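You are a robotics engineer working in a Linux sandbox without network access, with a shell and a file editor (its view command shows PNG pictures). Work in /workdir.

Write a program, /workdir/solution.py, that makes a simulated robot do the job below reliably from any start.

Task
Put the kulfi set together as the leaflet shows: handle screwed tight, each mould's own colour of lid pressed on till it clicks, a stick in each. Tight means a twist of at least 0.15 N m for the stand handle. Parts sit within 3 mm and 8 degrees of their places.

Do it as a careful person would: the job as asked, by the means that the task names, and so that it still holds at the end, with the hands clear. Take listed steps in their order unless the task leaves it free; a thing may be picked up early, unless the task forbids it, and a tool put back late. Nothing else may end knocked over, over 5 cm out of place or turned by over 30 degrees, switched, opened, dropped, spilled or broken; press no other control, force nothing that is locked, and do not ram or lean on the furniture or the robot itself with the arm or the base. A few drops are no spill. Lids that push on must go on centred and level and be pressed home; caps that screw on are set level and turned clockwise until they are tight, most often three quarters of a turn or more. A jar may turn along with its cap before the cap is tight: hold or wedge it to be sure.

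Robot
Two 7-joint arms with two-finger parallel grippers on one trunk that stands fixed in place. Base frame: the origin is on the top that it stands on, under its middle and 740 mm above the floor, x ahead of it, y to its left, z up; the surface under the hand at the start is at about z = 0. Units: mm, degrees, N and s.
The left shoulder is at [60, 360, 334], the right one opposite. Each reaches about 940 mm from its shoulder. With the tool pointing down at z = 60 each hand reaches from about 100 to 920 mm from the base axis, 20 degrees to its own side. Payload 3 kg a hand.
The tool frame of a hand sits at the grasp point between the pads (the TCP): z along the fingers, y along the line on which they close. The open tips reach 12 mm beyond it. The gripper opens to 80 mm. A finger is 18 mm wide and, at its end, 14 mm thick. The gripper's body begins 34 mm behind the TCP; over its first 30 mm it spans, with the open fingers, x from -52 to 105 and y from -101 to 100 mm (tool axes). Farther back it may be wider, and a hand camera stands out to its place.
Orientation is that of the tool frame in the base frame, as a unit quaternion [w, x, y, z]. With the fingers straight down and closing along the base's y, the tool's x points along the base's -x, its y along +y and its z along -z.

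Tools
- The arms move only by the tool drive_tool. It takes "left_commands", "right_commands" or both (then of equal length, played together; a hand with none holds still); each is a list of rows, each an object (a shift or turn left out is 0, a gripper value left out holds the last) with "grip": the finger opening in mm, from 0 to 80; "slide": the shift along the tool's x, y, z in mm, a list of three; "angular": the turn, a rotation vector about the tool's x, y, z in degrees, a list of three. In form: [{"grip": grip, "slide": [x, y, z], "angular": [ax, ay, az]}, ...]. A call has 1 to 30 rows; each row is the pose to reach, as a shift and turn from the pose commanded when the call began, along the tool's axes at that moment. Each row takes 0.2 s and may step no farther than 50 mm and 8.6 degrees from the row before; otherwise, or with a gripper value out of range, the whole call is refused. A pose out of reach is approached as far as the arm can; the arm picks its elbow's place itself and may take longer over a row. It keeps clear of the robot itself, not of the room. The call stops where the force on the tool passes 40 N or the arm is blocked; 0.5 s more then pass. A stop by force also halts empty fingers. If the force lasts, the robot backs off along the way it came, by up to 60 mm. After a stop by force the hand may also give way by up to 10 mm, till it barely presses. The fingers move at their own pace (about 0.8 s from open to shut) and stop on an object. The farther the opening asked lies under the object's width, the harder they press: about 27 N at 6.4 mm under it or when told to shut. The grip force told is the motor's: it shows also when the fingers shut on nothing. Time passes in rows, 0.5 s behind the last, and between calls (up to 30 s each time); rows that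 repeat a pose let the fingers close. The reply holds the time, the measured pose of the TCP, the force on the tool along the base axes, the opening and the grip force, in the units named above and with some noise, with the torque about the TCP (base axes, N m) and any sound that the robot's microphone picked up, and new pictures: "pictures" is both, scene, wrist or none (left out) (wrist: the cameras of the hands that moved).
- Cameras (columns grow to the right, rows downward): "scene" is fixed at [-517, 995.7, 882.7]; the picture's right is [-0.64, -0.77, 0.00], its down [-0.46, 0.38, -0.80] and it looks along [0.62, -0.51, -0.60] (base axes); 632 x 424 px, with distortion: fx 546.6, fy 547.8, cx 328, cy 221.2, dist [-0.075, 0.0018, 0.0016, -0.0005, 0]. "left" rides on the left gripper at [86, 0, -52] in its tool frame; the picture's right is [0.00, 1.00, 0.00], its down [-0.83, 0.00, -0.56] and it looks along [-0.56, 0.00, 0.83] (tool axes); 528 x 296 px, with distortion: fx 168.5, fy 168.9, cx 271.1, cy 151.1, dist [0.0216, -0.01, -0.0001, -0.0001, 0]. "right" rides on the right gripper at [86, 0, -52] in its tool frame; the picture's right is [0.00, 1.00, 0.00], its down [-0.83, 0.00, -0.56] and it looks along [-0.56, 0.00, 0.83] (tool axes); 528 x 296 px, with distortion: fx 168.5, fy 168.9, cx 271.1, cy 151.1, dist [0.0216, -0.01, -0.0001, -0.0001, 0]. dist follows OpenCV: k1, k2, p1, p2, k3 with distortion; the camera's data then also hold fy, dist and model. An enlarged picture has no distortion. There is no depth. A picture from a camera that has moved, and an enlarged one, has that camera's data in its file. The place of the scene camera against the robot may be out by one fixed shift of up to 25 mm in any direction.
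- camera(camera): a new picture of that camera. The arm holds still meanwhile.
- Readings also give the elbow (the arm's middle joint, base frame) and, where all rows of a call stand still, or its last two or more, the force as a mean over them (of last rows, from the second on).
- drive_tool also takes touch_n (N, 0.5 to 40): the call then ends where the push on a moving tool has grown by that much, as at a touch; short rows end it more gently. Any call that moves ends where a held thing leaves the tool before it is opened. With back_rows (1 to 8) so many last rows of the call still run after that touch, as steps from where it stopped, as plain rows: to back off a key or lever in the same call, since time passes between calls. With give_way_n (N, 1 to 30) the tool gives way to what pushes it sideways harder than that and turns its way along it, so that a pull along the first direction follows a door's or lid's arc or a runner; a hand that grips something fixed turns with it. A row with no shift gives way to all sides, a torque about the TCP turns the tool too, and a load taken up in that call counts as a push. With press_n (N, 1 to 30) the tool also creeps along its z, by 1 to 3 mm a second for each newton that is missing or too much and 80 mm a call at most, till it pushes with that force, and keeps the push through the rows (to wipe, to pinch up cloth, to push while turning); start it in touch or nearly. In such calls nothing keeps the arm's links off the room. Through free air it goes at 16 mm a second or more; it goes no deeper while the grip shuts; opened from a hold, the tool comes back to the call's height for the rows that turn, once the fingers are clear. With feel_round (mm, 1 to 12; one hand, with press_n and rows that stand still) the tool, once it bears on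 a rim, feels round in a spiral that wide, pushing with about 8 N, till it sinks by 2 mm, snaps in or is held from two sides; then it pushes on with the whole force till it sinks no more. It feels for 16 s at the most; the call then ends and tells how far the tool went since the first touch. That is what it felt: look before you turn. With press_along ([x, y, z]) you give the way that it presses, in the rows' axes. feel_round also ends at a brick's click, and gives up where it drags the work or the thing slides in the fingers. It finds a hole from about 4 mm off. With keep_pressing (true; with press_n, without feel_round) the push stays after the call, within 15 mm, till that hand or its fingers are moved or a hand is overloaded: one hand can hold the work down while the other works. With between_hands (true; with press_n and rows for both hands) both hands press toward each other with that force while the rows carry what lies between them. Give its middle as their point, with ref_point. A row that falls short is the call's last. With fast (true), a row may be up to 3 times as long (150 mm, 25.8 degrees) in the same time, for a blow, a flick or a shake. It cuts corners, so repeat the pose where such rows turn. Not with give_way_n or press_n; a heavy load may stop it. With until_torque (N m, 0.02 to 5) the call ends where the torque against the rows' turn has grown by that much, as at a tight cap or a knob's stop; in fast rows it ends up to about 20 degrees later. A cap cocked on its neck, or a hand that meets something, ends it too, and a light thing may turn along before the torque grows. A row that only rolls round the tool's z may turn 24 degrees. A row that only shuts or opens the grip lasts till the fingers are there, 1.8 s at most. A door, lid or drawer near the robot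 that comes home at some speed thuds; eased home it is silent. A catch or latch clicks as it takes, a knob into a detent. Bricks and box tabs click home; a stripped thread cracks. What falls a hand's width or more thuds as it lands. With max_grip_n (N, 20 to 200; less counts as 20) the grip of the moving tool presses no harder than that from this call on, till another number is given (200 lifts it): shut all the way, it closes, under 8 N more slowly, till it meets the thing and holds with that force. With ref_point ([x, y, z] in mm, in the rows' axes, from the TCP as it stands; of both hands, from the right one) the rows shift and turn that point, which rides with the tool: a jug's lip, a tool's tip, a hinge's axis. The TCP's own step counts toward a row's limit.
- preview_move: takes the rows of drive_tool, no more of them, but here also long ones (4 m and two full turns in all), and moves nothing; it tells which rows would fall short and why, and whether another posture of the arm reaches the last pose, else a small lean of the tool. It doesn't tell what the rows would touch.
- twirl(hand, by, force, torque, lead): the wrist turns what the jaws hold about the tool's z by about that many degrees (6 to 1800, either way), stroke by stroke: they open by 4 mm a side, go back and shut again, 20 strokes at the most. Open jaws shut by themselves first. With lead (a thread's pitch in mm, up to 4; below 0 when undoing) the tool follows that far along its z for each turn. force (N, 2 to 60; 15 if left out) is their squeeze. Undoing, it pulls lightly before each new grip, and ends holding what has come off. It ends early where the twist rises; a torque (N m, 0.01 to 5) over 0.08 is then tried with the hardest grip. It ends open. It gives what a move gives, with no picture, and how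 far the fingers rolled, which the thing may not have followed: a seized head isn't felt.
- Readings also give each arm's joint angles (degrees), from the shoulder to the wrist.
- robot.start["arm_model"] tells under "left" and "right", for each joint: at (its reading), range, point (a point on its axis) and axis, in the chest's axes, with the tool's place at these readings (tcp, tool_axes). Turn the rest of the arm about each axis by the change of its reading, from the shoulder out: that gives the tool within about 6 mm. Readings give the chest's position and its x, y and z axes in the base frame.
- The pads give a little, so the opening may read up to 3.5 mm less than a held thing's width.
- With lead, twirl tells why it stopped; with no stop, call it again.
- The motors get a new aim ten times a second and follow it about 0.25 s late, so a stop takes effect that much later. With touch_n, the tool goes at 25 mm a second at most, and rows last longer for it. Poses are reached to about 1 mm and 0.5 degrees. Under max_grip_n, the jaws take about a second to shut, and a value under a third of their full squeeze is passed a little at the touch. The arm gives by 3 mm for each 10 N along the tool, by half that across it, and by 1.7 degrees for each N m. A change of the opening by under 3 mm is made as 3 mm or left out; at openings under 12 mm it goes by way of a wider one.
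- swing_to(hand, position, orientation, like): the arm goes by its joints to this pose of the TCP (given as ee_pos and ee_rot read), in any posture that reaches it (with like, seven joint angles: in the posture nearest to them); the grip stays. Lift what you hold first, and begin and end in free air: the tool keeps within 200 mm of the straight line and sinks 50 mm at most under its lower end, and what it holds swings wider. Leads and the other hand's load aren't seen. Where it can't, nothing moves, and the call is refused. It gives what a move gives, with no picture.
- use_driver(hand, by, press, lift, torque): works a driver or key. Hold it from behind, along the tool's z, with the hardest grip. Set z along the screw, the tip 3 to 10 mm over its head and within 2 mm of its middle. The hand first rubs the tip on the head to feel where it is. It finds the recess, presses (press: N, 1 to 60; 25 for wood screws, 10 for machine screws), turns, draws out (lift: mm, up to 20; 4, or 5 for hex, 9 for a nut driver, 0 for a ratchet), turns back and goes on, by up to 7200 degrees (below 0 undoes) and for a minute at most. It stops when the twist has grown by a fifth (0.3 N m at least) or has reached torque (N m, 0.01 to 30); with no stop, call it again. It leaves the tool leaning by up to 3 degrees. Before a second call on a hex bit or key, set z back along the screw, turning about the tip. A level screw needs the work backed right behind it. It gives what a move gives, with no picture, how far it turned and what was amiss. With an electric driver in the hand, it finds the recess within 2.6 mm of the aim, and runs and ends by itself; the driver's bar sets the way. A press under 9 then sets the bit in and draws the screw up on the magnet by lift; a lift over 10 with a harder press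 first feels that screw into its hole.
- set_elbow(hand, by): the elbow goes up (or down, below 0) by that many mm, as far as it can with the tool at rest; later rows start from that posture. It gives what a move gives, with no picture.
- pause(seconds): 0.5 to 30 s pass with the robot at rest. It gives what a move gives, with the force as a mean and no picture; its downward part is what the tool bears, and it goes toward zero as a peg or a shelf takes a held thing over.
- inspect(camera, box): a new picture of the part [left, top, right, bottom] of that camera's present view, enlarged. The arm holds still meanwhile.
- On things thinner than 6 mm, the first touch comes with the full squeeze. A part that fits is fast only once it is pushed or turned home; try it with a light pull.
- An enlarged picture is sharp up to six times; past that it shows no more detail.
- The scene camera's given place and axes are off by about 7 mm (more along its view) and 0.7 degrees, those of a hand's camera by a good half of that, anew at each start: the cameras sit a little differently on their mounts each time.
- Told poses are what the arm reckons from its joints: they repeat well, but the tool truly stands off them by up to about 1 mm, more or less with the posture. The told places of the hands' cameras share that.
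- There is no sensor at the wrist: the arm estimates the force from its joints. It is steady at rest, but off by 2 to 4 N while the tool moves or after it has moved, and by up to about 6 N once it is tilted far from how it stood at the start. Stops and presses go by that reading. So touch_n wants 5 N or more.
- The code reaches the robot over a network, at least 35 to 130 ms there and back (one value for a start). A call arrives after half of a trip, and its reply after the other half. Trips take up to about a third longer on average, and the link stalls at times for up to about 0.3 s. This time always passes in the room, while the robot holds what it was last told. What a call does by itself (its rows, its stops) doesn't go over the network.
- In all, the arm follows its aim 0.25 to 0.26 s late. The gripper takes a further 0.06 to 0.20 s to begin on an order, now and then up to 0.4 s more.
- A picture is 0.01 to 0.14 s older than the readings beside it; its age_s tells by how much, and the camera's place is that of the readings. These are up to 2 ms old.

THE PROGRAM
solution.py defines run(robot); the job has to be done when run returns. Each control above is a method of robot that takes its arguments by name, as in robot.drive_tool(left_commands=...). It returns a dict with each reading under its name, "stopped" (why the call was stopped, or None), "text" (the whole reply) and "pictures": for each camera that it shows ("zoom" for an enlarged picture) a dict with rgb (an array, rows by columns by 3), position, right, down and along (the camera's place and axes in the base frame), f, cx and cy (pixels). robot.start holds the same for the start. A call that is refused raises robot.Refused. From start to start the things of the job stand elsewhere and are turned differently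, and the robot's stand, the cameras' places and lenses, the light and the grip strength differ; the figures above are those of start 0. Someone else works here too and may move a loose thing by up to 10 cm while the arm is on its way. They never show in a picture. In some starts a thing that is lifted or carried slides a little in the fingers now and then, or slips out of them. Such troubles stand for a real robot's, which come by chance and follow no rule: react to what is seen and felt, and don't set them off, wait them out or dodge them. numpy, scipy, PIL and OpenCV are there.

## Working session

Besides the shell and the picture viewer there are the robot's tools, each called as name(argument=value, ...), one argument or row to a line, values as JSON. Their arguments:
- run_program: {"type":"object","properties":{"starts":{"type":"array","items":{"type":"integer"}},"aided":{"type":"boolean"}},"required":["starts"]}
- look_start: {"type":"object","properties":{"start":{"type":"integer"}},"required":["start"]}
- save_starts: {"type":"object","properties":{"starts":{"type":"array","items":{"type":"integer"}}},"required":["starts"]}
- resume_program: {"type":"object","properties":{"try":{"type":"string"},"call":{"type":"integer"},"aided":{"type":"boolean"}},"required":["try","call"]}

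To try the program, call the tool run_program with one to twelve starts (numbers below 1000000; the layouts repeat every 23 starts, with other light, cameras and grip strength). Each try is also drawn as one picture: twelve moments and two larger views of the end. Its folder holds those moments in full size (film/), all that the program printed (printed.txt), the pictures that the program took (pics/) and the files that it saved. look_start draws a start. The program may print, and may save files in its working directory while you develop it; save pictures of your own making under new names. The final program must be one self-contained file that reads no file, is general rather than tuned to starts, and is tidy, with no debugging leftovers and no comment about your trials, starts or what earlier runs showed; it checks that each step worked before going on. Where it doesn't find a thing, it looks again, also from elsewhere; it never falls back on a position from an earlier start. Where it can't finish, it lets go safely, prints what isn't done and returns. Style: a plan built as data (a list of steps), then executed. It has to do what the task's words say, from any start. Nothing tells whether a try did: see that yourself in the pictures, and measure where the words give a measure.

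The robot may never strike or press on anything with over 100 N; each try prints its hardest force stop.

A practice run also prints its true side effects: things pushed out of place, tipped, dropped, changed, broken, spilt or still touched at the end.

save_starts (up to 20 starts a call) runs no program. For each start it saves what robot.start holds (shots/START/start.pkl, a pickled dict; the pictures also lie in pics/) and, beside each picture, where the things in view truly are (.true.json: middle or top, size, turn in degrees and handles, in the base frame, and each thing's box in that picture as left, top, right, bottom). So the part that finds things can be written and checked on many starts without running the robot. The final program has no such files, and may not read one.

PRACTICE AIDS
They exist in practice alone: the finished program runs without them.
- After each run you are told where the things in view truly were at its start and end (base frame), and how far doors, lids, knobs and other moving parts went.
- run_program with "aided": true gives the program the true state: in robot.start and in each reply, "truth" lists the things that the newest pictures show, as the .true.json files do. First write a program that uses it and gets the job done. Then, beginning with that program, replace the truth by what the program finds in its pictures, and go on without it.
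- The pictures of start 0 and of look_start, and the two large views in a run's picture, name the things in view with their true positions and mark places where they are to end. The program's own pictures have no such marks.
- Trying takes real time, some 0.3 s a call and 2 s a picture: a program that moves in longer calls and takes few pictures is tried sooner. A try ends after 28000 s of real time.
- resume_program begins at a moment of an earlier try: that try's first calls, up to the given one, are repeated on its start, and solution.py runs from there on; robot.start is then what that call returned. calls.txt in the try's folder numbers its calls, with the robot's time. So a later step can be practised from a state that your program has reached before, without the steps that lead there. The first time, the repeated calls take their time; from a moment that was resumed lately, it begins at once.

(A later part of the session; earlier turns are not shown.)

View /workdir/v/b.png

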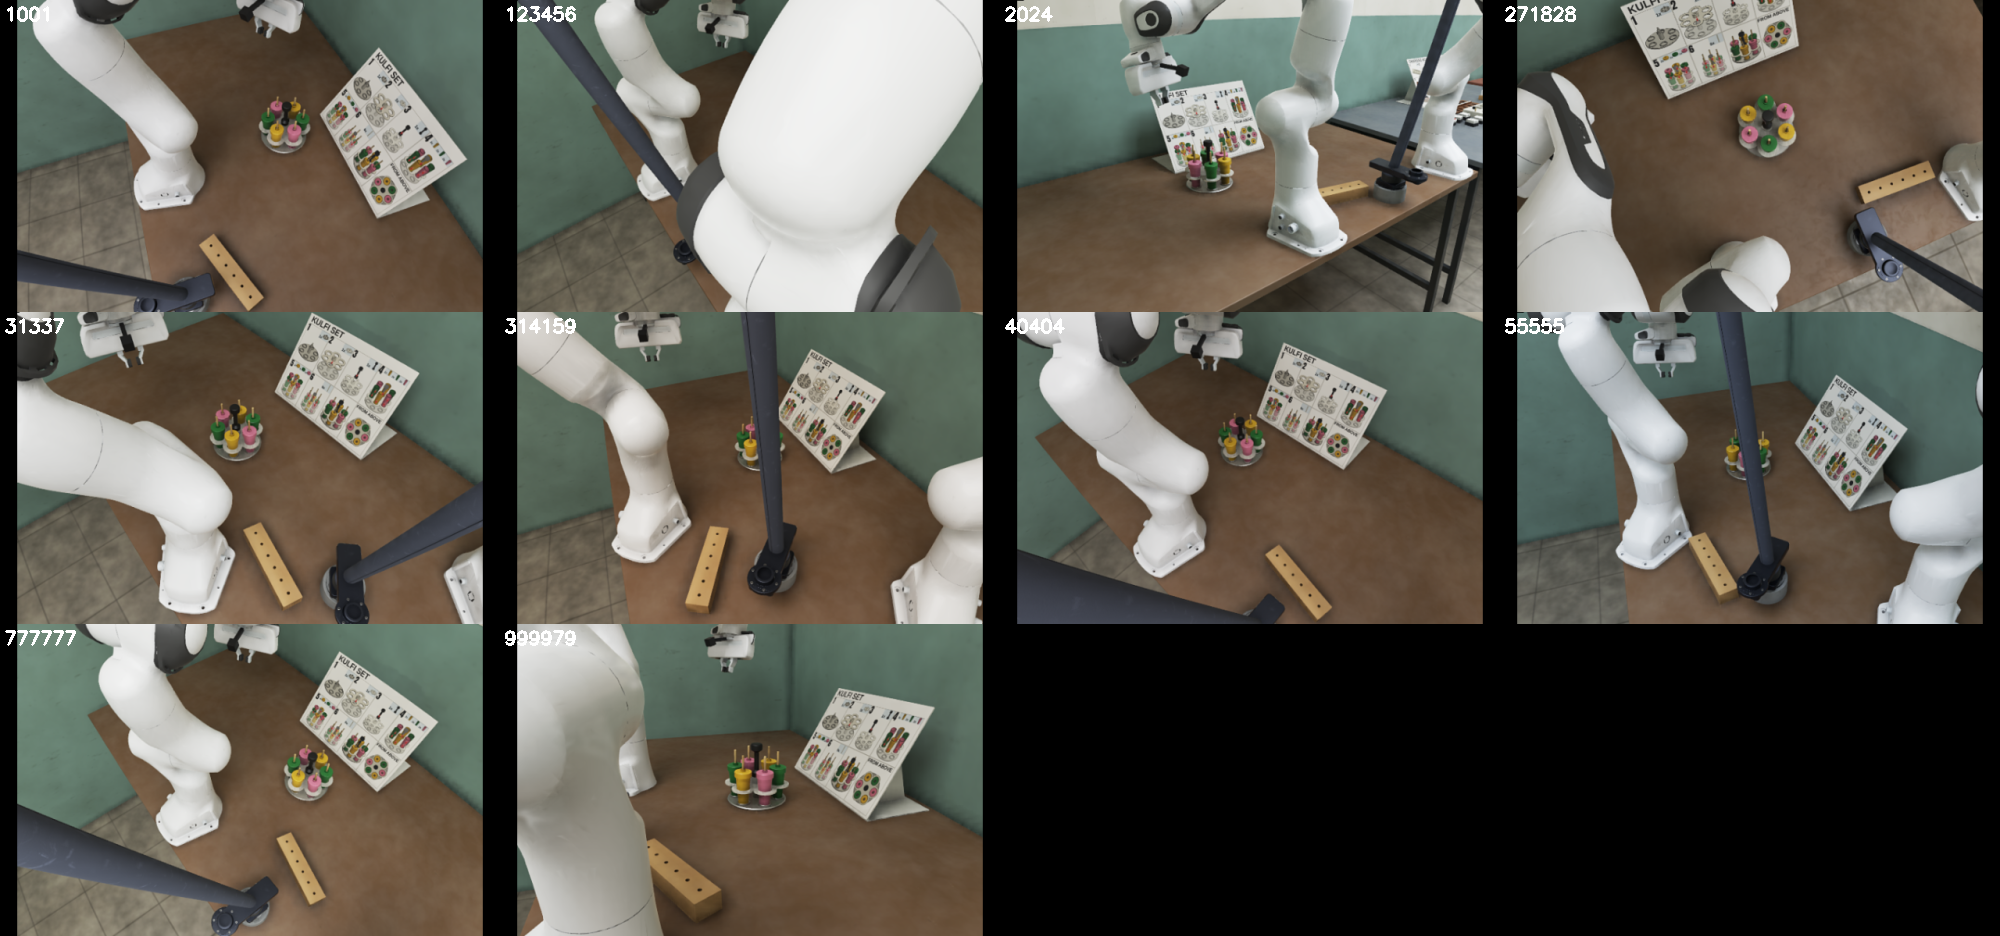

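View /workdir/runs/040_start31337/film.png

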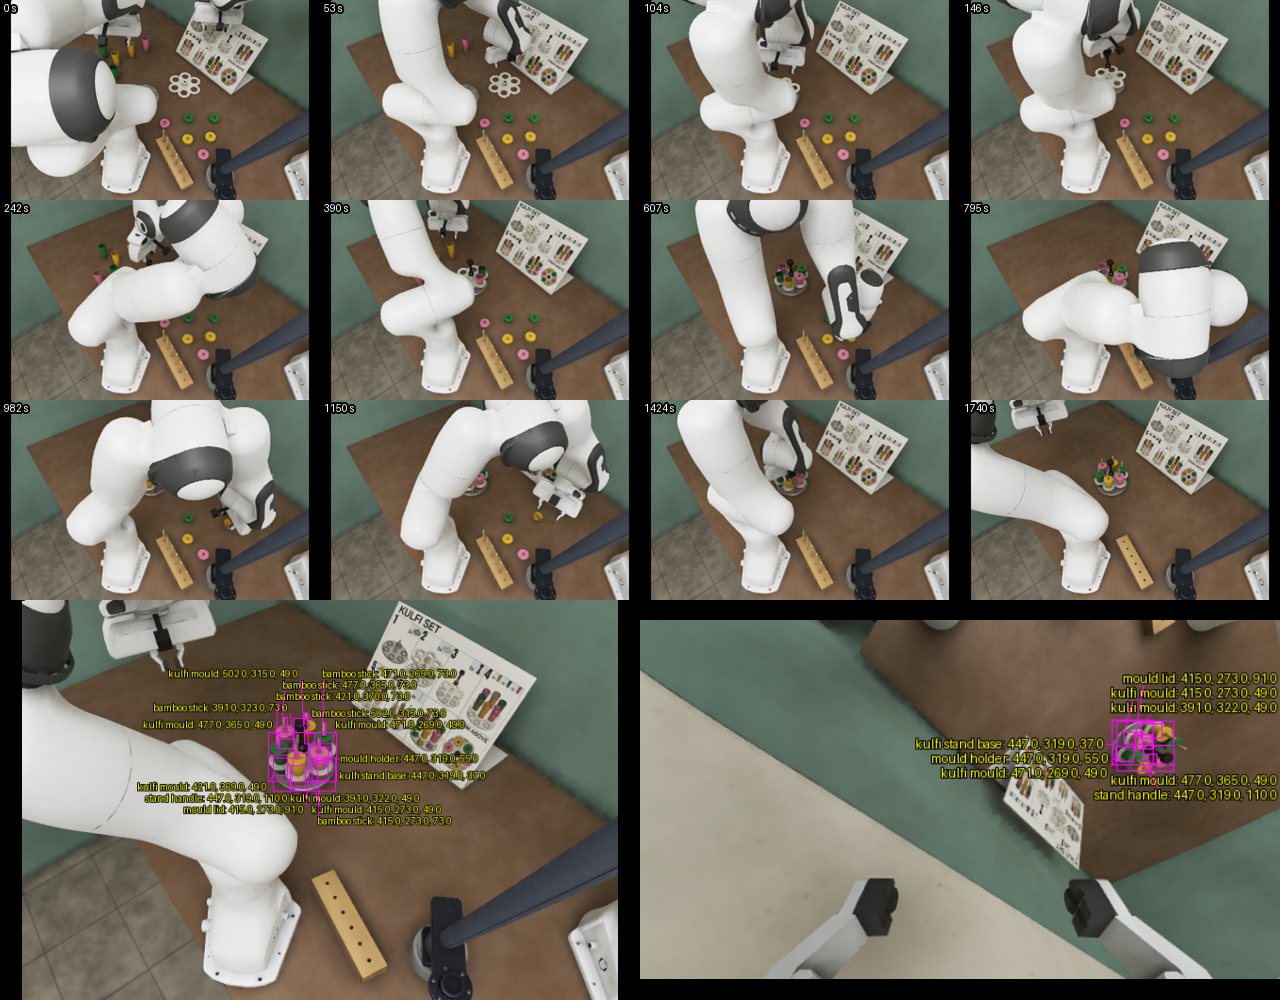

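```bash
cd /workdir && cat src/d_job.py
```

```text
# -------------------------------------------------------------------------------------- the job

class Grip:
    """A pose of the hand on a part. The fingertips must reach `depth` below the grasp point."""

    def __init__(self, T, width, depth, fits=False):
        self.T, self.width, self.depth, self.fits = T, width, depth, fits


def grips(height, width, tilts, fits=(), depth=8.5, yaw=0):
    """Grips across a part's axis, with the hand tilted against the part; `fits` are the tilts that can fit it."""
    return [Grip(hand_pose(height * UP, yaw, 0, tilt), width, depth, tilt in fits) for tilt in tilts]


FROM_ABOVE, FROM_BELOW = range(-99, 100, 9), [*range(-171, -116, 9), *range(117, 181, 9)]
FROM_ASIDE, ACROSS = [*range(-126, -53, 9), *range(54, 127, 9)], (-108, -90, -72, 72, 90, 108)
GRIPS = {
    'base': grips(44, 21, FROM_ABOVE),
    'holder': grips(20, 28, FROM_ABOVE, range(-36, 55), yaw=30),
    'handle': grips(82, 30, FROM_ABOVE, [0]) + grips(6, 27, FROM_BELOW) + grips(42, 12.2, ACROSS),
    'mould': grips(80, 37.5, range(-27, 28, 9), range(-27, 28)) + grips(84, 37.5, FROM_ABOVE, range(-36, 37))
    + grips(8, 28, FROM_BELOW) + grips(50, 34, ACROSS) + grips(20, 30, ACROSS),
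    'lid': grips(25, 13.6, [0], [0], 11) + grips(17, 43.8, FROM_ABOVE) + grips(-2, 43.8, FROM_BELOW)
    + [Grip(pose((20, 0, 6.5), (0, -90, 0)) @ spin(side), 13, 9) for side in (-90, 90)],
    'stick': grips(104, 6, range(-126, 127, 9), range(-54, 64), 1.8) + grips(70, 6, FROM_ASIDE, range(-54, 64), 1.8)
    + grips(119, 6, ACROSS, depth=1.8),
}
Part = namedtuple('Part', 'force hover entry rests slack drop sag', defaults=[0, 0, (-3, 2.5), 0, 4, 12])
PARTS = {  # the grip's force; how far over its place a part is measured, first meets anything, may come to rest,
    # and may be let go; how far over the table it may be let go; how far it may slide down in the fingers
    'base': Part(40),
    'holder': Part(40, 55, 30),
    'handle': Part(40, 50, 6),
    'mould': Part(20, 85, 42),
    'lid': Part(30, 45, 11, (-2, 5), drop=8, sag=8),
    'stick': Part(20, 125, 90, (-8, 38), slack=45, drop=16, sag=30),
}
SEARCHES = {  # the poses in which a thing may stand, and the heights at which it is looked for
    'base': ([pose()], [2]),
    'holder': (spin(np.arange(0, 60, 5)), [2]),
    'block': (spin(np.arange(0, 180, 3)), [37]),
    'handle': ([pose()], [8, 38, 80]),
    'mould': ([pose()], [8, 38, 80]),
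    'lid': ([pose()], [8]),
}
PATTERN = ('pink', 'green', 'yellow') * 2  # anticlockwise, from the seat on the leaflet's right
KIT = Counter([('base', 'white'), ('holder', 'white'), ('block', 'wood'), ('handle', 'black')]
              + [(kind, colour) for kind in ('mould', 'lid') for colour in PATTERN] + [('stick', 'wood')] * 6)
HOLDER_ON_BASE, HANDLE_ON_STUD, HANDLE_HOME, MOULD_ON_BASE, LID_ON_MOULD, STICK_IN_LID = 44, 70, 66, 6, 75, -71
STATIONS = [(70, 340, 320, 0, 0, 35), (30, 400, 320, 0, 0, 15), (5, 340, 320, 0, 0, 38),
            (-40, 400, 320, 0, 0, 15), (-62, 340, 320, 0, 0, 35), (-62, 340, 320, -70, 0, 20)]
MORE_STATIONS = [(-45, 500, 340, -30, 0, 20), (-25, 290, 300, 0, 0, 45), (0, 460, 360, 0, 0, 15),
                 (40, 290, 300, 0, 0, 45), (50, 480, 320, 0, 0, 15), (85, 330, 300, 0, 0, 35)]
# How a load may have moved in the fingers: the picture's margin, then the search and the spread of its fit.
SLID = 12, (3, 1, 5, 0, 0, 0), (1.2, 0.4, 2, 0.6, 0.5, 0.01)
SHIFTED = 12, (3, 1, 5, 0, 5, 0), (1.2, 0.4, 2, 0.6, 1.5, 0.01)
TWISTED = 12, (3, 1, 5, 0, 5, 3), (1.2, 0.4, 2, 0.4, 1.5, 3)
SWUNG = 60, (9, 0, 18, 0, 28, 0), (5, 0.4, 9, 2, 12, 0.01)
ROLLED = 25, (3, 1.5, 3, 12, 9, 0), (2, 1, 2, 5, 5, 0.01)
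SKEWS = (-65, -45, -25, 25, 45, 65)
NUDGES = [0 * AHEAD, AHEAD, -AHEAD, 0 * AHEAD, LEFT, -LEFT]
HOVER, PRESS = 60, 7
CLEAR_OF_ARM, EASY_REACH = (200, 220), (365, 385)  # the least and the wanted distance from the shoulder's axis
DETOUR = 20  # the cost of putting a part down and taking it anew


def posture(station):
    """Joint angles near those of the arm at ease at a station."""
    return [-station[0], -15, 0, 135, 0, 60 + station[5], station[3]]


def roomy(points, least):
    """Whether the points are at least so far from the shoulder's axis, and about as clear of the robot's pole."""
    return (norm((points - SHOULDER)[..., :2], axis=-1) > least) & (distance_to(FIXTURES, points) > least - 110)


def equal_turns(kind, step):
    """Turns that leave a part looking as it did."""
    turns = spin(np.arange(0, 360, 60 if kind == 'holder' else step))
    return np.r_[turns, turns @ SHAPES[kind].stances[2]] if kind == 'stick' else turns


def resting_poses(kind):
    """A part's stances, first the one from which it is taken to be fitted."""
    return SHAPES[kind].stances[1::-1] if kind == 'stick' else SHAPES[kind].stances


@functools.lru_cache(None)
def detours(kind, grip):
    """How often a part so held has to be put down and taken anew before it can be fitted."""
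    if grip.fits:
        return 0
    for count, stance in enumerate(resting_poses(kind), 1):
        poses = stance @ equal_turns(kind, 30) @ grip.T
        lowest = moved(poses, hand_skin(round(grip.width + 7)))[..., 2].min(1)
        if (handy(poses) & (lowest + PARTS[kind].drop > 1.5)).any():
            return count
    return 4


class Job:
    def __init__(self, robot):
        self.robot, self.arm = robot, Arm(robot, 'left')
        self.leaflet = self.block = self.overview = None
        self.stand = {}  # the base and what is fitted on it, by kind or by (kind, seat)
        self.loose = []
        self.leads = []  # where the part last handled came from and was to go
        self.last_way, self.failed_ways = None, []
        self.calibrated, self.turned = False, 0

    # ---- moving

    def things(self, but=()):
        known = FIXTURES + [self.leaflet, self.block, *self.stand.values(), *self.loose]
        return [thing for thing in known if thing and thing not in but]

    def sticks_in_block(self):
        return [thing for thing in self.loose if thing.kind == 'stick' and not thing.stray]

    def movables(self, but):
        return [thing for thing in self.loose if thing not in [but, *self.sticks_in_block()]]

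    def go(self, ways, hover=0):
        """Go over the first of the ways that the arm can both get over and come down to, and return it."""
        arm, room = self.arm, Room(self.things())
        load = (moved(arm.hold, arm.load.shape.skin[:500]), PARTS[arm.load.kind].sag) if arm.load else ()
        for way in itertools.islice(varied(ways, self.failed_ways), 30):
            for path in room.routes(arm.aim, raised(way.T, max(hover, way.rise)), arm.gap, *load):
                if path and arm.can_follow(path + [raised(way.T, way.rise)]):
                    self.last_way = way
                    arm.follow(path)
                    arm.settle()
                    return way
        raise NoWay('there is no way there')

    def open_to(self, gap):
        if abs(self.arm.gap - gap) > 3 and self.arm.grip(gap):
            raise Trouble('the fingers met something')

    def look_over(self, target, distance, yaws=(0, -30, 30, -60, 60, -90), tilts=(0, 15, 30, 45)):
        """Put the camera at a distance from the target, facing it."""
        room, turns, ways = Room(self.things()), spin(bearing(target - SHOULDER) + np.array(yaws)), []
        for tilt in tilts:
            T = hand_pose((0, 0, 0), 0, 0, tilt)
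            T = pose(-moved(T @ self.arm.in_hand, np.array([0, -0.1, 1]) * distance)) @ T
            ways += room.ways(pose(target), turns, T, 80, 90, 0, target + 25 * UP)
        self.go(ranked(ways))
        self.open_to(80)

    # ---- taking stock

    def look_round(self, stations):
        """Wide pictures from the stations. A twisted posture is undone there; an arm that is stuck swings free."""
        arm, views = self.arm, []
        for station in sorted(stations, reverse=polar(arm.aim)[0] > 0):
            with contextlib.suppress(NoWay):
                self.go([Way(0, from_polar(station))])
                self.open_to(80)
                if abs(arm.joints[2]) > 45:
                    arm.swing(arm.aim, posture(station))
                views.append(arm.look())
        if not views:
            self.swing_free()
            raise Trouble('the arm could not look round')
        return views

    def swing_free(self):
        """Rise, with the hand at any slant that allows it, then go by the joints to the nearest station."""
        arm = self.arm
        azimuth, radius, _, yaw, _, _ = polar(arm.aim)
        slants = itertools.product((340, 260), (max(radius, 400), 520), (yaw, 0), (0, -25, -45))
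        with contextlib.suppress(NoWay):
            self.go(Way(0, from_polar((azimuth, r, z, turn, 0, tilt))) for z, r, turn, tilt in slants)
        nearest = min(STATIONS, key=lambda station: norm((from_polar(station) - arm.aim)[:3, 3]))
        arm.swing(from_polar(nearest), posture(nearest))

    def survey(self):
        """Look round from above and take stock; look again from elsewhere if anything is missing."""
        views, decoys = [], []
        for stations in (STATIONS, MORE_STATIONS):
            views += self.look_round(stations)
            self.overview = Overview(views)
            self.arm.table = self.overview.table
            if self.calibrated:
                self.check_stock()
                self.search(decoys)
            else:
                self.take_stock()
            if not self.missing():
                return

    def missing(self):
        return KIT - Counter((thing.kind, thing.colour) for thing in self.things())

    def standing_guesses(self):
        """Where in the overview the missing things may stand, the likeliest first."""
        guesses = [guess for kind, colour in self.missing() if kind in SEARCHES
                   for guess in self.overview.guesses(kind, colour, *SEARCHES[kind], self.things())]
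        return [thing for likeness, thing in sorted(guesses, key=lambda guess: -guess[0]) if likeness >= LIKELY]

    def take_stock(self):
        """Find the things in the overview, as they were laid out."""
        self.block, self.stand, self.loose = None, {}, []
        feet = self.overview.guesses('leaflet foot', 'white', spin(np.arange(-90, 91, 3)), [2], FIXTURES)
        self.leaflet = Thing('leaflet', feet[0][1].T) if feet else None
        for thing in self.standing_guesses():
            if not self.missing()[thing.kind, thing.colour] or overlaps(thing, self.things()):
                continue
            if thing.kind == 'base':
                self.stand['base'] = thing
            elif thing.kind == 'block':
                self.block = thing
                self.loose += [Thing('stick', thing.T @ hole, 'wood') for hole in BLOCK_HOLES]
            else:
                self.loose.append(thing)

    def track(self, lead, group, height):
        """Follow things that stand together, if the overview has their lead at another place."""
        stances = pose(lead.place[2] * UP) @ spin(lead.heading + np.arange(-25, 26, 5))
        heights = [lead.place[2] + height]
        guesses = self.overview.guesses(lead.kind, lead.colour, stances, heights, FIXTURES + [self.leaflet])
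        for likeness, guess in guesses[:1]:
            if norm(guess.place - lead.place) > 8 and likeness > self.overview.likeness(lead) + 0.15:
                shift = guess.T @ inv(lead.T)
                for thing in group:
                    thing.T = shift @ thing.T

    def check_stock(self):
        """Follow the stand and the block if they were moved; forget the parts that no longer stand where they did."""
        self.track(self.stand.get('holder', self.stand['base']), self.stand.values(), 2)
        sticks = self.sticks_in_block()
        self.track(self.block, [self.block, *sticks], 37)
        self.loose = [thing for thing in self.loose
                      if thing in sticks or not thing.stands or self.overview.likeness(thing) >= LIKELY]

    def search(self, decoys):
        """Examine the places where the missing parts may be, till they are found. `decoys` are known to be false."""
        def within_reach(points):
            radius = norm((points - SHOULDER)[:, :2], axis=1)
            return (radius < 800) & (self.leaflet.distance(points) > 0) & self.overview.on_table(points)

        def guesses():
            for kind, colour in self.missing():
                for _ in range(self.missing()[kind, colour]):
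                    yield from Hunt(kind, colour, self.overview.views, self.things()).guesses(within_reach)
            yield from self.leads
            yield from self.standing_guesses()

        if self.missing()['stick', 'wood']:
            self.look_in_block()
        for guess in guesses():
            if self.missing()[guess.kind, guess.colour] and not any(map(guess.resembles, decoys + self.things())):
                found = identify(guess, self.views_of(guess), self.things())
                if found and not any(map(found.resembles, self.things())):
                    found.stray = True
                    self.loose.append(found)
                else:
                    decoys.append(guess)

    def views_of(self, thing):
        """Enlarged pictures of a thing's place from several sides."""
        views = []
        for yaws in ((70, 50, 30), (0, -20, 20), (-70, -50, -90), (-150, -125)):
            with contextlib.suppress(Trouble):
                self.look_over(thing.middle, 210, yaws)
                views.append(self.arm.look_at([thing], 25))
        return views

    def look_in_block(self):
        """Take stock of sticks that have slid back into their holes."""
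        views = list(filter(self.measure_block, self.views_of(self.block)))
        for stick in (Thing('stick', T, 'wood') for T in self.block.T @ BLOCK_HOLES):
            shades = np.array([view.shade(stick) for view in views])
            if (shades > EMPTY).any() and not (shades < EMPTY).any() and not any(map(stick.resembles, self.loose)):
                self.loose.append(stick)

    # ---- measuring

    def measure(self, view, thing, search, spread, frame=None):
        """Fit a thing to a picture; it stays where it was if the picture doesn't show it."""
        others = [other for other in self.things() + [self.arm.load] if other and other is not thing]
        quality, T = fit([view], thing, others, pose(thing.middle) if frame is None else frame, search, spread)
        if quality >= SURE:
            thing.T = T
        return quality >= SURE

    def measure_resting(self, view, thing, reach, turn):
        return self.measure(view, thing, (reach, reach, 0, 0, 0, turn), (reach, reach, 0.4, 0.02, 0.02, turn + 0.01))

    def measure_group(self, view, lead, group, reach, turn):
        """Measure a resting thing, and move the rest of its group along with it."""
        before, seen = lead.T, self.measure_resting(view, lead, reach, turn)
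        for thing in group:
            if thing is not lead:
                thing.T = lead.T @ inv(before) @ thing.T
< truncated lines 296-520 >
...ck' else 1.2 * np.array(NUDGES):
            goal, rise = self.line_up(target, supports, measure)
            goal = pose(moved(spin(bearing(goal[:3, 1]) - 90), nudge)) @ goal
            arm.move(raised(goal, part.hover))
            height = arm.descend(goal, part.entry, rise or -7)
            self.check_load()
            if part.rests[0] < height < max(part.rests[1], rise + 2):
                return goal
            arm.move(raised(goal, max(part.hover, height + 15)), 20)
        raise Trouble(f'the {arm.load} does not go into its place')

    def leave(self, key, target):
        """Let go of the load in its place on the stand, and rise."""
        self.stand[key], self.arm.load.T = self.arm.load, target
        self.let_go(self.arm.width + 7)

    def confirm(self, key, sway=0.0):
        """See that a part stands where it was left."""
        thing = self.stand[key]
        frame, before = pose((*thing.place[:2], 92)), thing.T
        seen = self.measure(self.arm.look_at([thing]), thing, (3, 3, 0, sway, sway, 0),
                            (1.5, 1.5, 0.7, sway + 0.4, sway + 0.4, 0.01), frame)
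        if not seen or norm((inv(frame) @ thing.T @ inv(before) @ frame)[:3, 3]) > 3.5:
            del self.stand[key]
            raise Trouble(f'the {thing} is not in its place')

    # ---- the steps

    def park_right_arm(self):
        arm = Arm(self.robot, 'right')
        for goal in (np.r_[arm.aim[:2, 3], 430], np.array([295, -275, 700])):
            way = goal - arm.aim[:3, 3]
            arm.follow(pose(np.outer(eased(norm(way) / 45), way)) @ arm.aim)

    def find_parts(self):
        self.survey()
        if not (self.leaflet and self.block and self.stand):
            raise Trouble('the leaflet, the sticks or the base is not to be seen')

    def calibrate(self):
        """Learn how the camera sits on the hand, from the holder seen from several sides."""
        arm, sightings = self.arm, []
        holder = next((thing for thing in self.loose if thing.kind == 'holder'), None)
        if not holder:
            raise Trouble('the holder is not to be seen')
        for standpoint in ((320, (0, -25, 25)), (220, (60, 40)), (220, (0, -20, 20), (25, 15)),
                           (220, (-75, -55, -95)), (220, (-140, -120))):
            self.look_over(holder.place, *standpoint)
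            view = arm.look_at([holder], 16)
            if not self.measure(view, holder, (13, 13, 3, 0, 0, 4), (9, 9, 5, 1, 1, 4)):
                raise Trouble('the holder is not where it was')
            sightings.append((view, holder.T))
            holder.T = upright(holder.T)
        mount, misfit = solve_mount(sightings)
        if misfit > 0.8:
            raise Trouble('the holder was moved')
        arm.mount = mount
        self.overview = Overview([View(old.picture, arm.mount, arm.in_hand, old.gap) for old in self.overview.views])
        self.take_stock()
        if not (self.leaflet and self.block and self.stand):
            raise Trouble('the leaflet, the sticks or the base is not to be seen')
        self.calibrated = True

    def work_spot(self, least, wanted, shun=None):
        """The best place for the stand at `least` so far from the arm, and the loose things in the way there."""
        start, movable = self.stand['base'].place, self.movables(but=shun)
        points = self.overview.points(2)[::2, ::2].reshape(-1, 3)
        radius = norm((points - SHOULDER)[:, :2], axis=1)
        keep = roomy(points, least) & (radius < 515) & (self.overview.inset[::2, ::2].ravel() > 60)
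        keep &= norm(points - start, axis=1) < 400
        points, radius = points[keep], radius[keep]
        ways = start + (0, 0, 2) + np.linspace(0.2, 1, 17)[:, None, None] * (points - start) * (1, 1, 0)
        blocked = [thing.distance(ways).min(0) < (83 if thing.kind == 'holder' else 93) for thing in movable]
        cost = 60 * sum(blocked) + 0.03 * norm(points - start, axis=1) + 0.2 * np.maximum(0, wanted - radius)
        cost += 0.6 * np.maximum(0, 150 - self.leaflet.distance(points))
        cost += sum(0.4 * np.maximum(0, (125 if thing.kind == 'lid' else 105) - thing.distance(points))
                    for thing in self.loose if thing.kind != 'holder')
        if shun:
            cost += 2 * np.maximum(0, 190 - shun.distance(points))
        for thing in self.things(but=[*self.stand.values(), *movable]):
            cost += 1000 * (thing.distance(ways).min(0) < min(88, thing.distance(start + (0, 0, 2)) - 1))
        best = cost.argmin()
        return points[best] * (1, 1, 0), [thing for thing, hit in zip(movable, blocked) if hit[best]]

    def slide_stand(self, spot, in_the_way):
        """Clear the way, then slide the stand to the spot by its topmost part."""
        arm, base, parts = self.arm, self.stand['base'], list(self.stand.values())
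        top = self.stand.get('handle') or self.stand.get('holder') or base
        for thing in in_the_way:
            self.put_aside(self.grasps(thing), np.linspace(base.place, spot, 9))
        room = Room(self.things(but=parts))

        def share_of_way(T):
            steps = pose(np.outer(np.linspace(0.1, 1, 10), (spot - base.place) * (1, 1, 0))) @ T
            reach = np.minimum(leeway(steps), leeway(raised(steps, HOVER)))
            return np.cumprod((room.floor(steps, hand_skin(44))[1] < 0) & (reach > 0)).mean()

        for _ in range(4):
            if norm((spot - base.place)[:2]) < 8:
                return
            ways = [way._replace(cost=way.cost - 10 * share_of_way(way.T)) for way in self.grasps(top, [base])[:30]]
            way = self.take_hold(ranked(ways), lambda thing: self.glance_at_stand())
            shift, before = (spot - base.place) * (1, 1, 0) * share_of_way(arm.aim), arm.pose
            stopped = arm.drive(pose(np.outer(eased(norm(shift) / 14), shift)) @ raised(arm.aim, 1))
            for thing in parts:
                thing.T = pose((arm.pose - before)[:3, 3] * (1, 1, 0)) @ thing.T
            self.let_go(way.grip.width + 12)
            if stopped:
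                raise Trouble(f'the stand does not slide: {stopped}')
            self.look_over_stand()
        raise Trouble('the stand does not get to the work spot')

    def bring_stand_out(self, least, wanted):
        self.look_over_stand()
        if not roomy(self.stand['base'].place, wanted):
            self.slide_stand(*self.work_spot(least, wanted))

    def seat_holder(self):
        base = self.stand['base']

        def target():
            return raised(base.T, HOLDER_ON_BASE)

        if 'holder' not in self.stand:
            self.look_over_stand()
            self.bring('holder', 'white', target, [base], lambda: None)
            self.leave('holder', target())
        self.look_over_stand()

    def turn_handle(self, most=360):
        """One clockwise stroke, pressing so that the stand holds still. Returns whether it took a firm twist."""
        arm, handle = self.arm, self.stand['handle']
        start, axis = arm.aim, pose(handle.place)
        arm.follow(raised(start, -np.array([2, 4.5, PRESS])))
        rest, stroke = arm.twist, min(most, polar(start)[3] + 160)
        angles = stroke * eased(stroke / (8.3 if stroke > 60 else 3))
        stopped = arm.drive(raised(axis @ spin(-angles) @ inv(axis) @ start, -PRESS - angles / 360), until_torque=0.33)
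        firm = 'torque' in stopped if stopped else arm.twist - rest > 0.22
        self.turned += polar(start)[3] - polar(arm.pose)[3]
        if not stopped:
            arm.follow([raised(arm.aim, PRESS)])
        height = max(HANDLE_HOME, HANDLE_ON_STUD - self.turned / 360)
        handle.T = raised(self.stand['holder'].T, height - HOLDER_ON_BASE)
        self.let_go(42, 35)
        return firm

    def start_handle(self):
        arm, holder = self.arm, self.stand['holder']

        def target():
            return raised(holder.T, HANDLE_ON_STUD - HOLDER_ON_BASE)

        if 'handle' not in self.stand:
            self.bring('handle', 'black', target, [holder], self.glance_at_stand)
            self.stand['handle'], arm.load = arm.load, None
            self.turn_handle()

    def tighten_handle(self):
        """Turn till a stroke takes a firm twist, and a short one after it does so again."""
        arm, holder, handle = self.arm, self.stand['holder'], self.stand['handle']
        yaw, firm = bearing(handle.place - SHOULDER) + 68, 0
        for _ in range(16):
            self.go([Way(0, hand_pose(handle.place + 82 * UP, yaw))], 35)
            self.open_to(42)
            self.measure_stand(arm.look_at([holder, handle]), 6, 30)
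            if firm == 2:
                break
            goal = hand_pose(handle.place + 82 * UP, yaw)
            arm.follow(sweep(arm.aim, raised(goal, 20)) + [raised(goal, height) for height in (12, 5, 0)])
            if arm.grip(0, max_grip_n=PARTS['handle'].force) or not arm.holds(30):
                raise Trouble('the fingers missed the handle')
            firm = firm + 1 if self.turn_handle(20 if firm else 360) else 0
        else:
            raise Trouble('the handle does not get tight')
        holder.T = holder.T @ spin(60 * round((self.leaflet.heading - 90 - holder.heading) / 60))

    def put_mould(self, seat):
        holder = self.stand['holder']

        def target():
            return holder.T @ pose(SEATS[seat] + (MOULD_ON_BASE - HOLDER_ON_BASE) * UP)

        if ('mould', seat) not in self.stand:
            self.bring('mould', PATTERN[seat], target, (), self.glance_at_stand)
            self.leave(('mould', seat), target())
        self.confirm(('mould', seat))

    def put_on(self, kind, colour, support, height, supports):
        """Bring a lid or a stick to its place on the part that takes it. Returns the hand's pose and the part's."""
        def target():
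            return pose(support.top + (height - support.shape.height) * UP)

        def measure():
            if not self.measure(self.arm.look_at([support]), support, (4, 4, 0, 0, 0, 0),
                                (2, 2, 0.4, 0.2, 0.2, 0.01), pose(support.top)):
                self.glance_at_stand()

        return self.bring(kind, colour, target, supports, measure), target()

    def put_lid(self, seat):
        arm, mould, clicks = self.arm, self.stand['mould', seat], self.arm.clicks
        if ('lid', seat) in self.stand:
            return
        goal, target = self.put_on('lid', PATTERN[seat], mould, LID_ON_MOULD, [mould])
        for force in (20, 28):
            if arm.clicks == clicks:
                arm.push_down(goal, arm.aim[2, 3] - goal[2, 3] - np.arange(1, 17), force)
        if arm.clicks == clicks:
            arm.move(raised(goal, HOVER), 20)
            raise Trouble('the lid does not click')
        self.leave(('lid', seat), target)

    def put_stick(self, seat):
        if ('stick', seat) not in self.stand:
            _, target = self.put_on('stick', 'wood', self.stand['lid', seat], STICK_IN_LID, ())
            self.leave(('stick', seat), target)
        self.confirm(('stick', seat), sway=4)

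    def stand_back(self):
        self.go(Way(0, from_polar(station)) for station in STATIONS[1:])

    # ---- when things go wrong

    def edge_out(self):
        """Move a little way on the level, out of a corner from which no route leads."""
        arm, room = self.arm, Room(self.things())
        skin = np.r_[hand_skin(round(arm.gap)), moved(arm.hold, arm.load.shape.skin)]
        homeward = bearing((from_polar(STATIONS[2]) - arm.aim)[:3, 3])
        for turn in (0, 45, -45, 90, -90):
            path = pose(np.outer(eased(5), 80 * direction(homeward + turn))) @ arm.aim
            if room.floor(path, skin)[1].max() < 0 and arm.can_follow(path):
                return arm.follow(path)

    def free_the_hand(self):
        """Put down what is in the fingers, or open them if they carry nothing, and rise."""
        arm = self.arm
        if arm.load:
            arm.grip(0)
        if arm.load and arm.holds(arm.width):
            arm.drive(sweep(arm.aim, raised(arm.aim, 15), 12))
            try:
                self.set_down()
            except NoWay:
                self.edge_out()
                self.set_down()
        else:
            arm.load = None
            arm.grip(min(80, arm.gap + 10))
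        arm.drive(sweep(arm.aim, raised(arm.aim, np.clip(230 - arm.aim[2, 3], 0, 90))))

    def recover(self):
        self.failed_ways += [self.last_way] if self.last_way else []
        self.free_the_hand()
        self.survey()
        if self.calibrated:
            self.look_over_stand()
        if 'handle' in self.stand and not roomy(self.stand['base'].place, EASY_REACH[0] - 25):
            self.slide_stand(*self.work_spot(*EASY_REACH))

    def lower_load(self):
        """The last resort with something in the fingers: straight down till it touches, and let go."""
        arm = self.arm
        if arm.load:
            arm.push_down(arm.aim, -np.arange(4, arm.aim[2, 3], 4), 7)
            self.let_go(arm.width + 12)

    def give_up(self):
        for action in (self.free_the_hand, self.lower_load, self.stand_back):
            try:
                action()
            except (Trouble, self.robot.Refused, ValueError) as trouble:
                print(trouble)


# ------------------------------------------------------------------------------------- the plan

Step = namedtuple('Step', 'name action arguments', defaults=[()])
PLAN = [
    Step('lift the right arm out of the way', Job.park_right_arm),
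    Step('find the parts', Job.find_parts),
    Step('calibrate the camera', Job.calibrate),
    Step('slide the base clear of the arm', Job.bring_stand_out, CLEAR_OF_ARM),
    Step('seat the holder on the base', Job.seat_holder),
    Step('slide the stand into easy reach', Job.bring_stand_out, EASY_REACH),
    Step('start the handle on its stud', Job.start_handle),
    Step('screw the handle tight', Job.tighten_handle),
    *[Step(f'stand a {colour} mould in seat {k + 1}', Job.put_mould, (k,)) for k, colour in enumerate(PATTERN)],
    *[Step(f'press a {colour} lid on mould {k + 1}', Job.put_lid, (k,)) for k, colour in enumerate(PATTERN)],
    *[Step(f'put a stick in lid {k + 1}', Job.put_stick, (k,)) for k in range(6)],
    Step('take the hand clear', Job.stand_back),
]
TRIES = 8


def run(robot):
    job, to_do, failures = Job(robot), list(PLAN), 0
    while to_do and failures < TRIES:
        step = to_do[0]
        try:
            if failures:
                job.recover()
            step.action(job, *step.arguments)
            to_do, failures, job.failed_ways = to_do[1:], 0, []
        except (Trouble, robot.Refused, ValueError) as trouble:  # the last: nothing to measure or to choose from
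            print(f'{step.name}: {trouble}')
            failures += 1
    if to_do:
        job.give_up()
        print('Not done: ' + '; '.join(step.name for step in to_do))
    else:
        print('The kulfi set is put together.')
```

```bash
cd /workdir && cat dev/build; cat dev/lg; cat dev/sf.py; ls runs/040_start31337/pics | wc -l; ls runs/040_start31337/pics | head; ls runs/040_start123456/pics | tail -5
```

```text
#!/bin/bash
# build final | build [steps] [scenario file]
cd /workdir; cat src/a_geometry.py src/b_vision.py src/c_arm.py src/d_job.py > src/all.py
if [ "$1" = final ]; then cp src/all.py solution.py; else (cat src/all.py; echo "STOP_AFTER = ${1:-99}"; [ -n "$2" ] && cat $2; cat dev/dbg.py) > solution.py; fi
python3 -m py_compile solution.py && wc -l src/all.py
#!/bin/bash
# lg run from to [width] : log lines between two sim times
awk -v a=$2 -v b=$3 '$1>=a && $1<=b' /workdir/runs/$1/log.txt | sed -E 's/ q=\[[^]]*\]//; s/ +/ /g; s/\[ /[/g; s/ rise 0.0//; s/-0\. /0 /g; s/\. / /g; s/; the commanded pose is now the measured one//; s/\[\] //' | cut -c1-${4:-170}
"""sf.py out cols size run:k[,k..] ...  -> overlay of fits (before: red, after: green)"""
import sys, pickle, glob, time, numpy as np, cv2
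sys.path.insert(0, '/workdir/src')
from all import *
np.set_printoptions(precision=1, suppress=True, linewidth=220)
def load(run):
    return pickle.load(open(glob.glob(f'/workdir/runs/{run}/debug.pkl')[0], 'rb'))
def mkview(f):
    v = View(f['picture'], np.eye(4), np.eye(4), f['gap'], f.get('table')); v.camera, v.hand = f['camera'], f['hand']; return v
def overlay(v, things, others=(), sc=1.0, cols=((0, 0, 255), (0, 160, 0), (255, 0, 0), (255, 0, 255), (0, 0, 0))):
    im = cv2.resize(np.ascontiguousarray(v.picture['rgb'][..., ::-1]), None, fx=sc, fy=sc, interpolation=cv2.INTER_CUBIC)
    for col, th in zip(cols, things):
        p, n = v.outline(th, others)
        for u in v.project(p): cv2.circle(im, tuple(((u + .5) * sc * 16 - 8).round().astype(int)), 16 if col[1] else 10, col, -1, cv2.LINE_AA, 4)
    return im
def montage(ims, cols):
    h = max(i.shape[0] for i in ims); w = max(i.shape[1] for i in ims); M = np.zeros((-(-len(ims) // cols) * h, min(cols, len(ims)) * w, 3), np.uint8)
    for k, i in enumerate(ims): M[k // cols * h:k // cols * h + i.shape[0], k % cols * w:k % cols * w + i.shape[1]] = i
    return M
if __name__ == '__main__':
    ims = []; cols = int(sys.argv[2]); size = int(sys.argv[3])
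    for a in sys.argv[4:]:
        run, ks = a.split(':'); D = load(run)
        for k in ks.split(','):
            f = D['fits'][int(k.rstrip('n'))]; kind, T, colour = f['thing']
            for w in f['views']:
                im = overlay(mkview(w), [] if k.endswith('n') else [Thing(kind, T, colour), Thing(kind, f['after'], colour)], [Thing(k, T) for k, T in f['others']], size / 528)
                cv2.putText(im, f"{run}:{k} q={f['q']:.2f}", (3, 14), 0, 0.45, (0, 0, 0), 1); ims.append(im)
    cv2.imwrite(sys.argv[1], montage(ims, cols))
396
000_left.json
000_left.png
000_right.json
000_right.png
000_scene.json
000_scene.png
008_left.json
008_left.png
011_left.json
011_left.png
620_zoom.png
628_zoom.json
628_zoom.png
634_zoom.json
634_zoom.png
```

```bash
cd /workdir && sed -n 294,522p src/d_job.py
```

```text
            if thing is not lead:
                thing.T = lead.T @ inv(before) @ thing.T
        return seen

    def measure_block(self, view):
        return self.measure_group(view, self.block, self.sticks_in_block(), 12, 4)

    def measure_stand(self, view, reach, turn):
        if not self.measure_group(view, self.stand.get('holder', self.stand['base']), self.stand.values(), reach, turn):
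            raise Trouble('the stand is not where it was')

    def glance_at_stand(self):
        self.measure_stand(self.arm.look_at([self.stand.get('holder', self.stand['base'])]), 6, 4)

    def look_over_stand(self):
        """Measure the base and the holder on it from above."""
        base, holder = self.stand['base'], self.stand.get('holder')
        self.look_over((holder or base).place, 190)
        self.measure_stand(self.arm.look_at([base, holder or base]), 12, 8 if holder else 30)

    def check_load(self):
        arm = self.arm
        if not arm.holds(arm.width):
            lost, arm.load = arm.load, None
            raise Trouble(f'the {lost} is not in the fingers')

    def measure_load(self):
        """Find how the load sits in the fingers now, as far as the camera shows it; it may have slid or swung."""
        arm, thing = self.arm, self.arm.load
        frame = arm.pose @ spin(np.degrees(np.arctan2(arm.hold[0, 2], arm.hold[2, 2])), LEFT)

        def refit(*searches):
            trial = Thing(thing.kind, thing.T, thing.colour)
            for margin, search, spread in searches:
                self.check_load()
                quality, trial.T = fit([arm.look_at([trial], margin)], trial, self.things(), frame, search, spread)
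            return quality, trial.T

        if thing.kind == 'stick':  # it is seen end on, and sliding along itself does not move its tip off the hole
            return self.check_load()
        end_on = thing.kind == 'mould' and abs(unit(thing.middle - moved(arm.pose, EYE)) @ thing.T[:3, 2]) > 0.92
        best = refit(TWISTED if thing.kind == 'holder' else SLID if end_on else SHIFTED)
        if best[0] < (0.4 if end_on else 0.55):
            other = refit(SWUNG, ROLLED, SHIFTED)
            best = other if other[0] > max(best[0] + 0.1, 0.4) else best
        if best[0] > 0.6 * SURE:
            thing.T, arm.hold = best[1], inv(arm.pose) @ best[1]

    # ---- handling

    def grasps(self, thing, but=(), skews=(0,)):
        """The ways to take hold of a thing, the cheapest first. Fingers that shut on it askew turn it their way."""
        others, turns, ways = self.things(but=[thing, *but]), equal_turns(thing.kind, 12), []
        room = Room(others)
        if thing.kind != 'holder':
            turns = spin(bearing(thing.T[2])) @ turns
        for skew, (rank, grip) in itertools.product(skews, enumerate(GRIPS[thing.kind])):
            poses = thing.T @ turns @ grip.T
            pivots = inv(thing.T) @ pose(poses[:, :3, 3])
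            gap = (grip.width + 18 * abs(direction(skew)[1])) / direction(skew)[0] + 12
            slack = abs(poses[:, 2, :3]) @ (9, 0, 11.5) - grip.depth
            for way in room.ways(thing.T, pivots @ spin(skew) @ inv(pivots) @ turns, grip.T, gap, slack, HOVER,
                                 thing.middle) if gap < 80 else ():
                if not skew or distance_to(others, moved(thing.T @ way.turn, thing.shape.skin[:80])).min() > 0:
                    ways.append(way._replace(cost=way.cost + rank / 15 + abs(skew) / 9, grip=grip, thing=thing))
        return ranked(ways)

    @staticmethod
    def placings(room, kind, hold, width, target, slack=None):
        """The ways to bring a part, so held, to the target, the cheapest first."""
        part = PARTS[kind]
        return room.ways(target, equal_turns(kind, 6), inv(hold), width + 7, part.slack if slack is None else slack,
                         part.hover, target[:3, 3] + (part.entry + 5) * UP)

    def take_hold(self, ways, measure):
        """Go over a thing, measure it, feel the way down and shut the fingers on it. Returns the way taken."""
        arm, way = self.arm, self.go(ways, HOVER)
        thing, width = way.thing, way.grip.width
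        self.open_to(way.gap)
        measure(thing)
        goal = raised(thing.T @ way.turn @ way.grip.T, way.rise)
        height = arm.descend(goal, min(50, thing.skin[:, 2].max() + 15 - goal[2, 3]), -1.5)
        if height > 3:
            raise Trouble(f'the fingers met something over the {thing}')
        arm.follow([raised(goal, height + 1.2)] * 2)
        if arm.grip(0, max_grip_n=PARTS[thing.kind].force) or not arm.holds(width):
            raise Trouble(f'the fingers missed the {thing}')
        return way

    def let_go(self, gap, rise=HOVER):
        self.arm.load = None
        self.arm.grip(gap)
        self.arm.move(raised(self.arm.aim, rise))

    def pick(self, ways):
        """Take up a loose part. It is forgotten as soon as the hand is over it, to be found anew if this fails."""
        arm = self.arm

        def measure(thing):
            if thing in self.sticks_in_block():
                view = arm.look_at([self.block])
                seen = self.measure_block(view) and not view.shade(thing) < EMPTY
            else:
                view = arm.look_at([thing], 20)
                seen = self.measure_resting(view, thing, 12, 0 if thing.stands and thing.kind != 'holder' else 6)
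                self.leads = self.leads[:1] + [Thing(thing.kind, thing.T, thing.colour)]
            self.loose.remove(thing)
            if not seen:
                raise Trouble(f'the {thing} is not where it was')

        way = self.take_hold(ways, measure)
        arm.load, arm.width, arm.hold = way.thing, way.grip.width, inv(arm.pose) @ way.thing.T @ way.turn
        arm.hold[1, 3] = inv(way.grip.T)[1, 3]
        arm.move(raised(arm.aim, 55 if way.thing.kind == 'stick' else 20), 12)
        self.check_load()
        return way

    def free_spots(self, near, size, avoid):
        """Places on the bare table, in easy reach and well clear of things."""
        points = self.overview.points(2)[::3, ::3]
        radius = norm((points - SHOULDER)[..., :2], axis=-1)
        room = np.minimum(distance_to(self.things(), points), self.leaflet.distance(points) - 40)
        for place in avoid:
            room = np.minimum(room, norm((points - place)[..., :2], axis=-1) - 86)
        room = np.minimum(room, self.overview.inset[::3, ::3] - 30) - size
        cost = 0.05 * norm(points - near, axis=-1) + np.maximum(0, 70 - room) + abs(radius - 440) / 15
        cost[(radius < 325) | (radius > 600) | (room < 8) | (points[..., 0] < 100)] = np.inf
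        for _ in range(5):
            spot = points.reshape(-1, 3)[cost.argmin()] * (1, 1, 0)
            if cost.min() < np.inf:
                yield pose(spot, (0, 0, bearing(spot - SHOULDER)))
            cost[norm(points - spot, axis=-1) < 60] = np.inf

    def set_down(self, avoid=()):
        """Put the load on a free spot of the table, so that the next grasp gets it nearer to being fitted."""
        arm, thing, room = self.arm, self.arm.load, Room(self.things())
        kind, shape = thing.kind, thing.shape

        def ways(choosy):
            for rank, stance in enumerate(resting_poses(kind)):
                lying = 45 < lean(stance) < 135
                for spot in self.free_spots(thing.middle, max(shape.radius, lying * shape.height / 2), avoid):
                    options = [self.placings(room, kind, arm.hold, arm.width, T, PARTS[kind].drop)
                               for T in spot @ spin(np.arange(0, 360 if lying else 1, 30)) @ stance]
                    for way in ranked(way for option in options for way in option[:1 if lying else 20])[:20:2]:
                        then = self.grasps(Thing(kind, way.T @ arm.hold)) if choosy else []
                        if not choosy or any(detours(kind, w.grip) <= rank and w.cost < DETOUR for w in then):
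                            yield way

        self.measure_load()
        way = self.go(itertools.chain(ways(True), ways(False)), 30)
        arm.descend(way.T, 18, way.rise or -10)
        self.check_load()
        thing.T, thing.stray = way.T @ arm.hold, True
        self.loose.append(thing)
        self.let_go(arm.width + 12)

    def put_aside(self, ways, avoid=()):
        self.pick(ranked(way._replace(cost=way.cost + 9 * max(1, detours(way.thing.kind, way.grip))) for way in ways))
        self.set_down(avoid)

    def make_room(self, thing):
        """Move away a loose part that keeps the hand from a thing, or the stand; failing that, take it askew."""
        groups = [[other] for other in self.movables(but=thing)]
        if thing.skin[:, 2].min() < 3:
            groups.append(list(self.stand.values()))
        groups = sorted(groups, key=lambda group: distance_to(group, thing.middle))[:5]
        for skews, enough in (((0,), len(self.grasps(thing)) + 4), (SKEWS, 1)):
            for count in range(len(groups) + 1):
                ways = self.grasps(thing, sum(groups[:count], []), skews)
                if len(ways) < enough:
                    continue
                if not count:
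                    return self.put_aside(ways)
                if groups[count - 1][0] in self.loose:
                    return self.put_aside(self.grasps(groups[count - 1][0]), [thing.middle])
                return self.slide_stand(*self.work_spot(*EASY_REACH, shun=thing))
        raise Trouble(f'the {thing} cannot be taken')

    def fetch(self, kind, colour, target, supports=()):
        """Take up a part so that it can be fitted at the target, by way of free spots if need be. Strays come first."""
        arm = self.arm
        for _ in range(12):
            room, self.leads = Room(self.things(but=supports)), [Thing(kind, target(), colour)]
            parts = [thing for thing in self.loose if (thing.kind, thing.colour) == (kind, colour)]
            if not parts:
                raise Trouble(f'no {self.leads[0]} is to be seen')

            @functools.lru_cache(None)
            def cost_of_fitting(grip):
                placings = self.placings(room, kind, inv(grip.T), grip.width, target()) if grip.fits else []
                return placings[0].cost if placings else DETOUR * (1 + max(1, detours(kind, grip)))

            ways = [way._replace(cost=way.cost + cost_of_fitting(way.grip) + 9 * DETOUR * (not thing.stray))
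                    for thing in parts for way in self.grasps(thing)]
            try:
                way = self.pick(ranked(ways))
            except NoWay:
                self.make_room(parts[-1])
                continue
            room = Room(self.things(but=supports))
            if way.grip.fits and self.placings(room, kind, arm.hold, arm.width, target()):
                return
            self.set_down()
        raise Trouble(f'the {self.leads[0]} cannot be brought to its place')

    def line_up(self, target, supports, measure):
        """Hold the load over its place and measure both. Returns the hand's pose that puts it there, and its rise."""
        arm, kind = self.arm, self.arm.load.kind
        part = PARTS[kind]
        for _ in range(3):
            ways = self.placings(Room(self.things(but=supports)), kind, arm.hold, arm.width, target())
            if kind == 'handle':
                ways.sort(key=lambda way: abs(polar(way.T)[3] - 50))
            way = self.go(ways, part.hover)
            self.measure_load()
            measure()
            goal = target() @ way.turn @ inv(arm.hold)
            if lean(inv(way.T) @ goal) < 3 and norm((goal - way.T)[:3, 3]) < 8:
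                return goal, way.rise
        raise Trouble(f'the {arm.load} does not stay put in the fingers')

    def bring(self, kind, colour, target, supports, measure):
        """Carry a part over its place and lower it till it rests there. Returns the hand's pose for that place."""
        arm, part = self.arm, PARTS[kind]
        self.fetch(kind, colour, target, supports)
        for nudge in 3 * np.array(NUDGES[:3]) if kind == 'stick' else 1.2 * np.array(NUDGES):
            goal, rise = self.line_up(target, supports, measure)
            goal = pose(moved(spin(bearing(goal[:3, 1]) - 90), nudge)) @ goal
```

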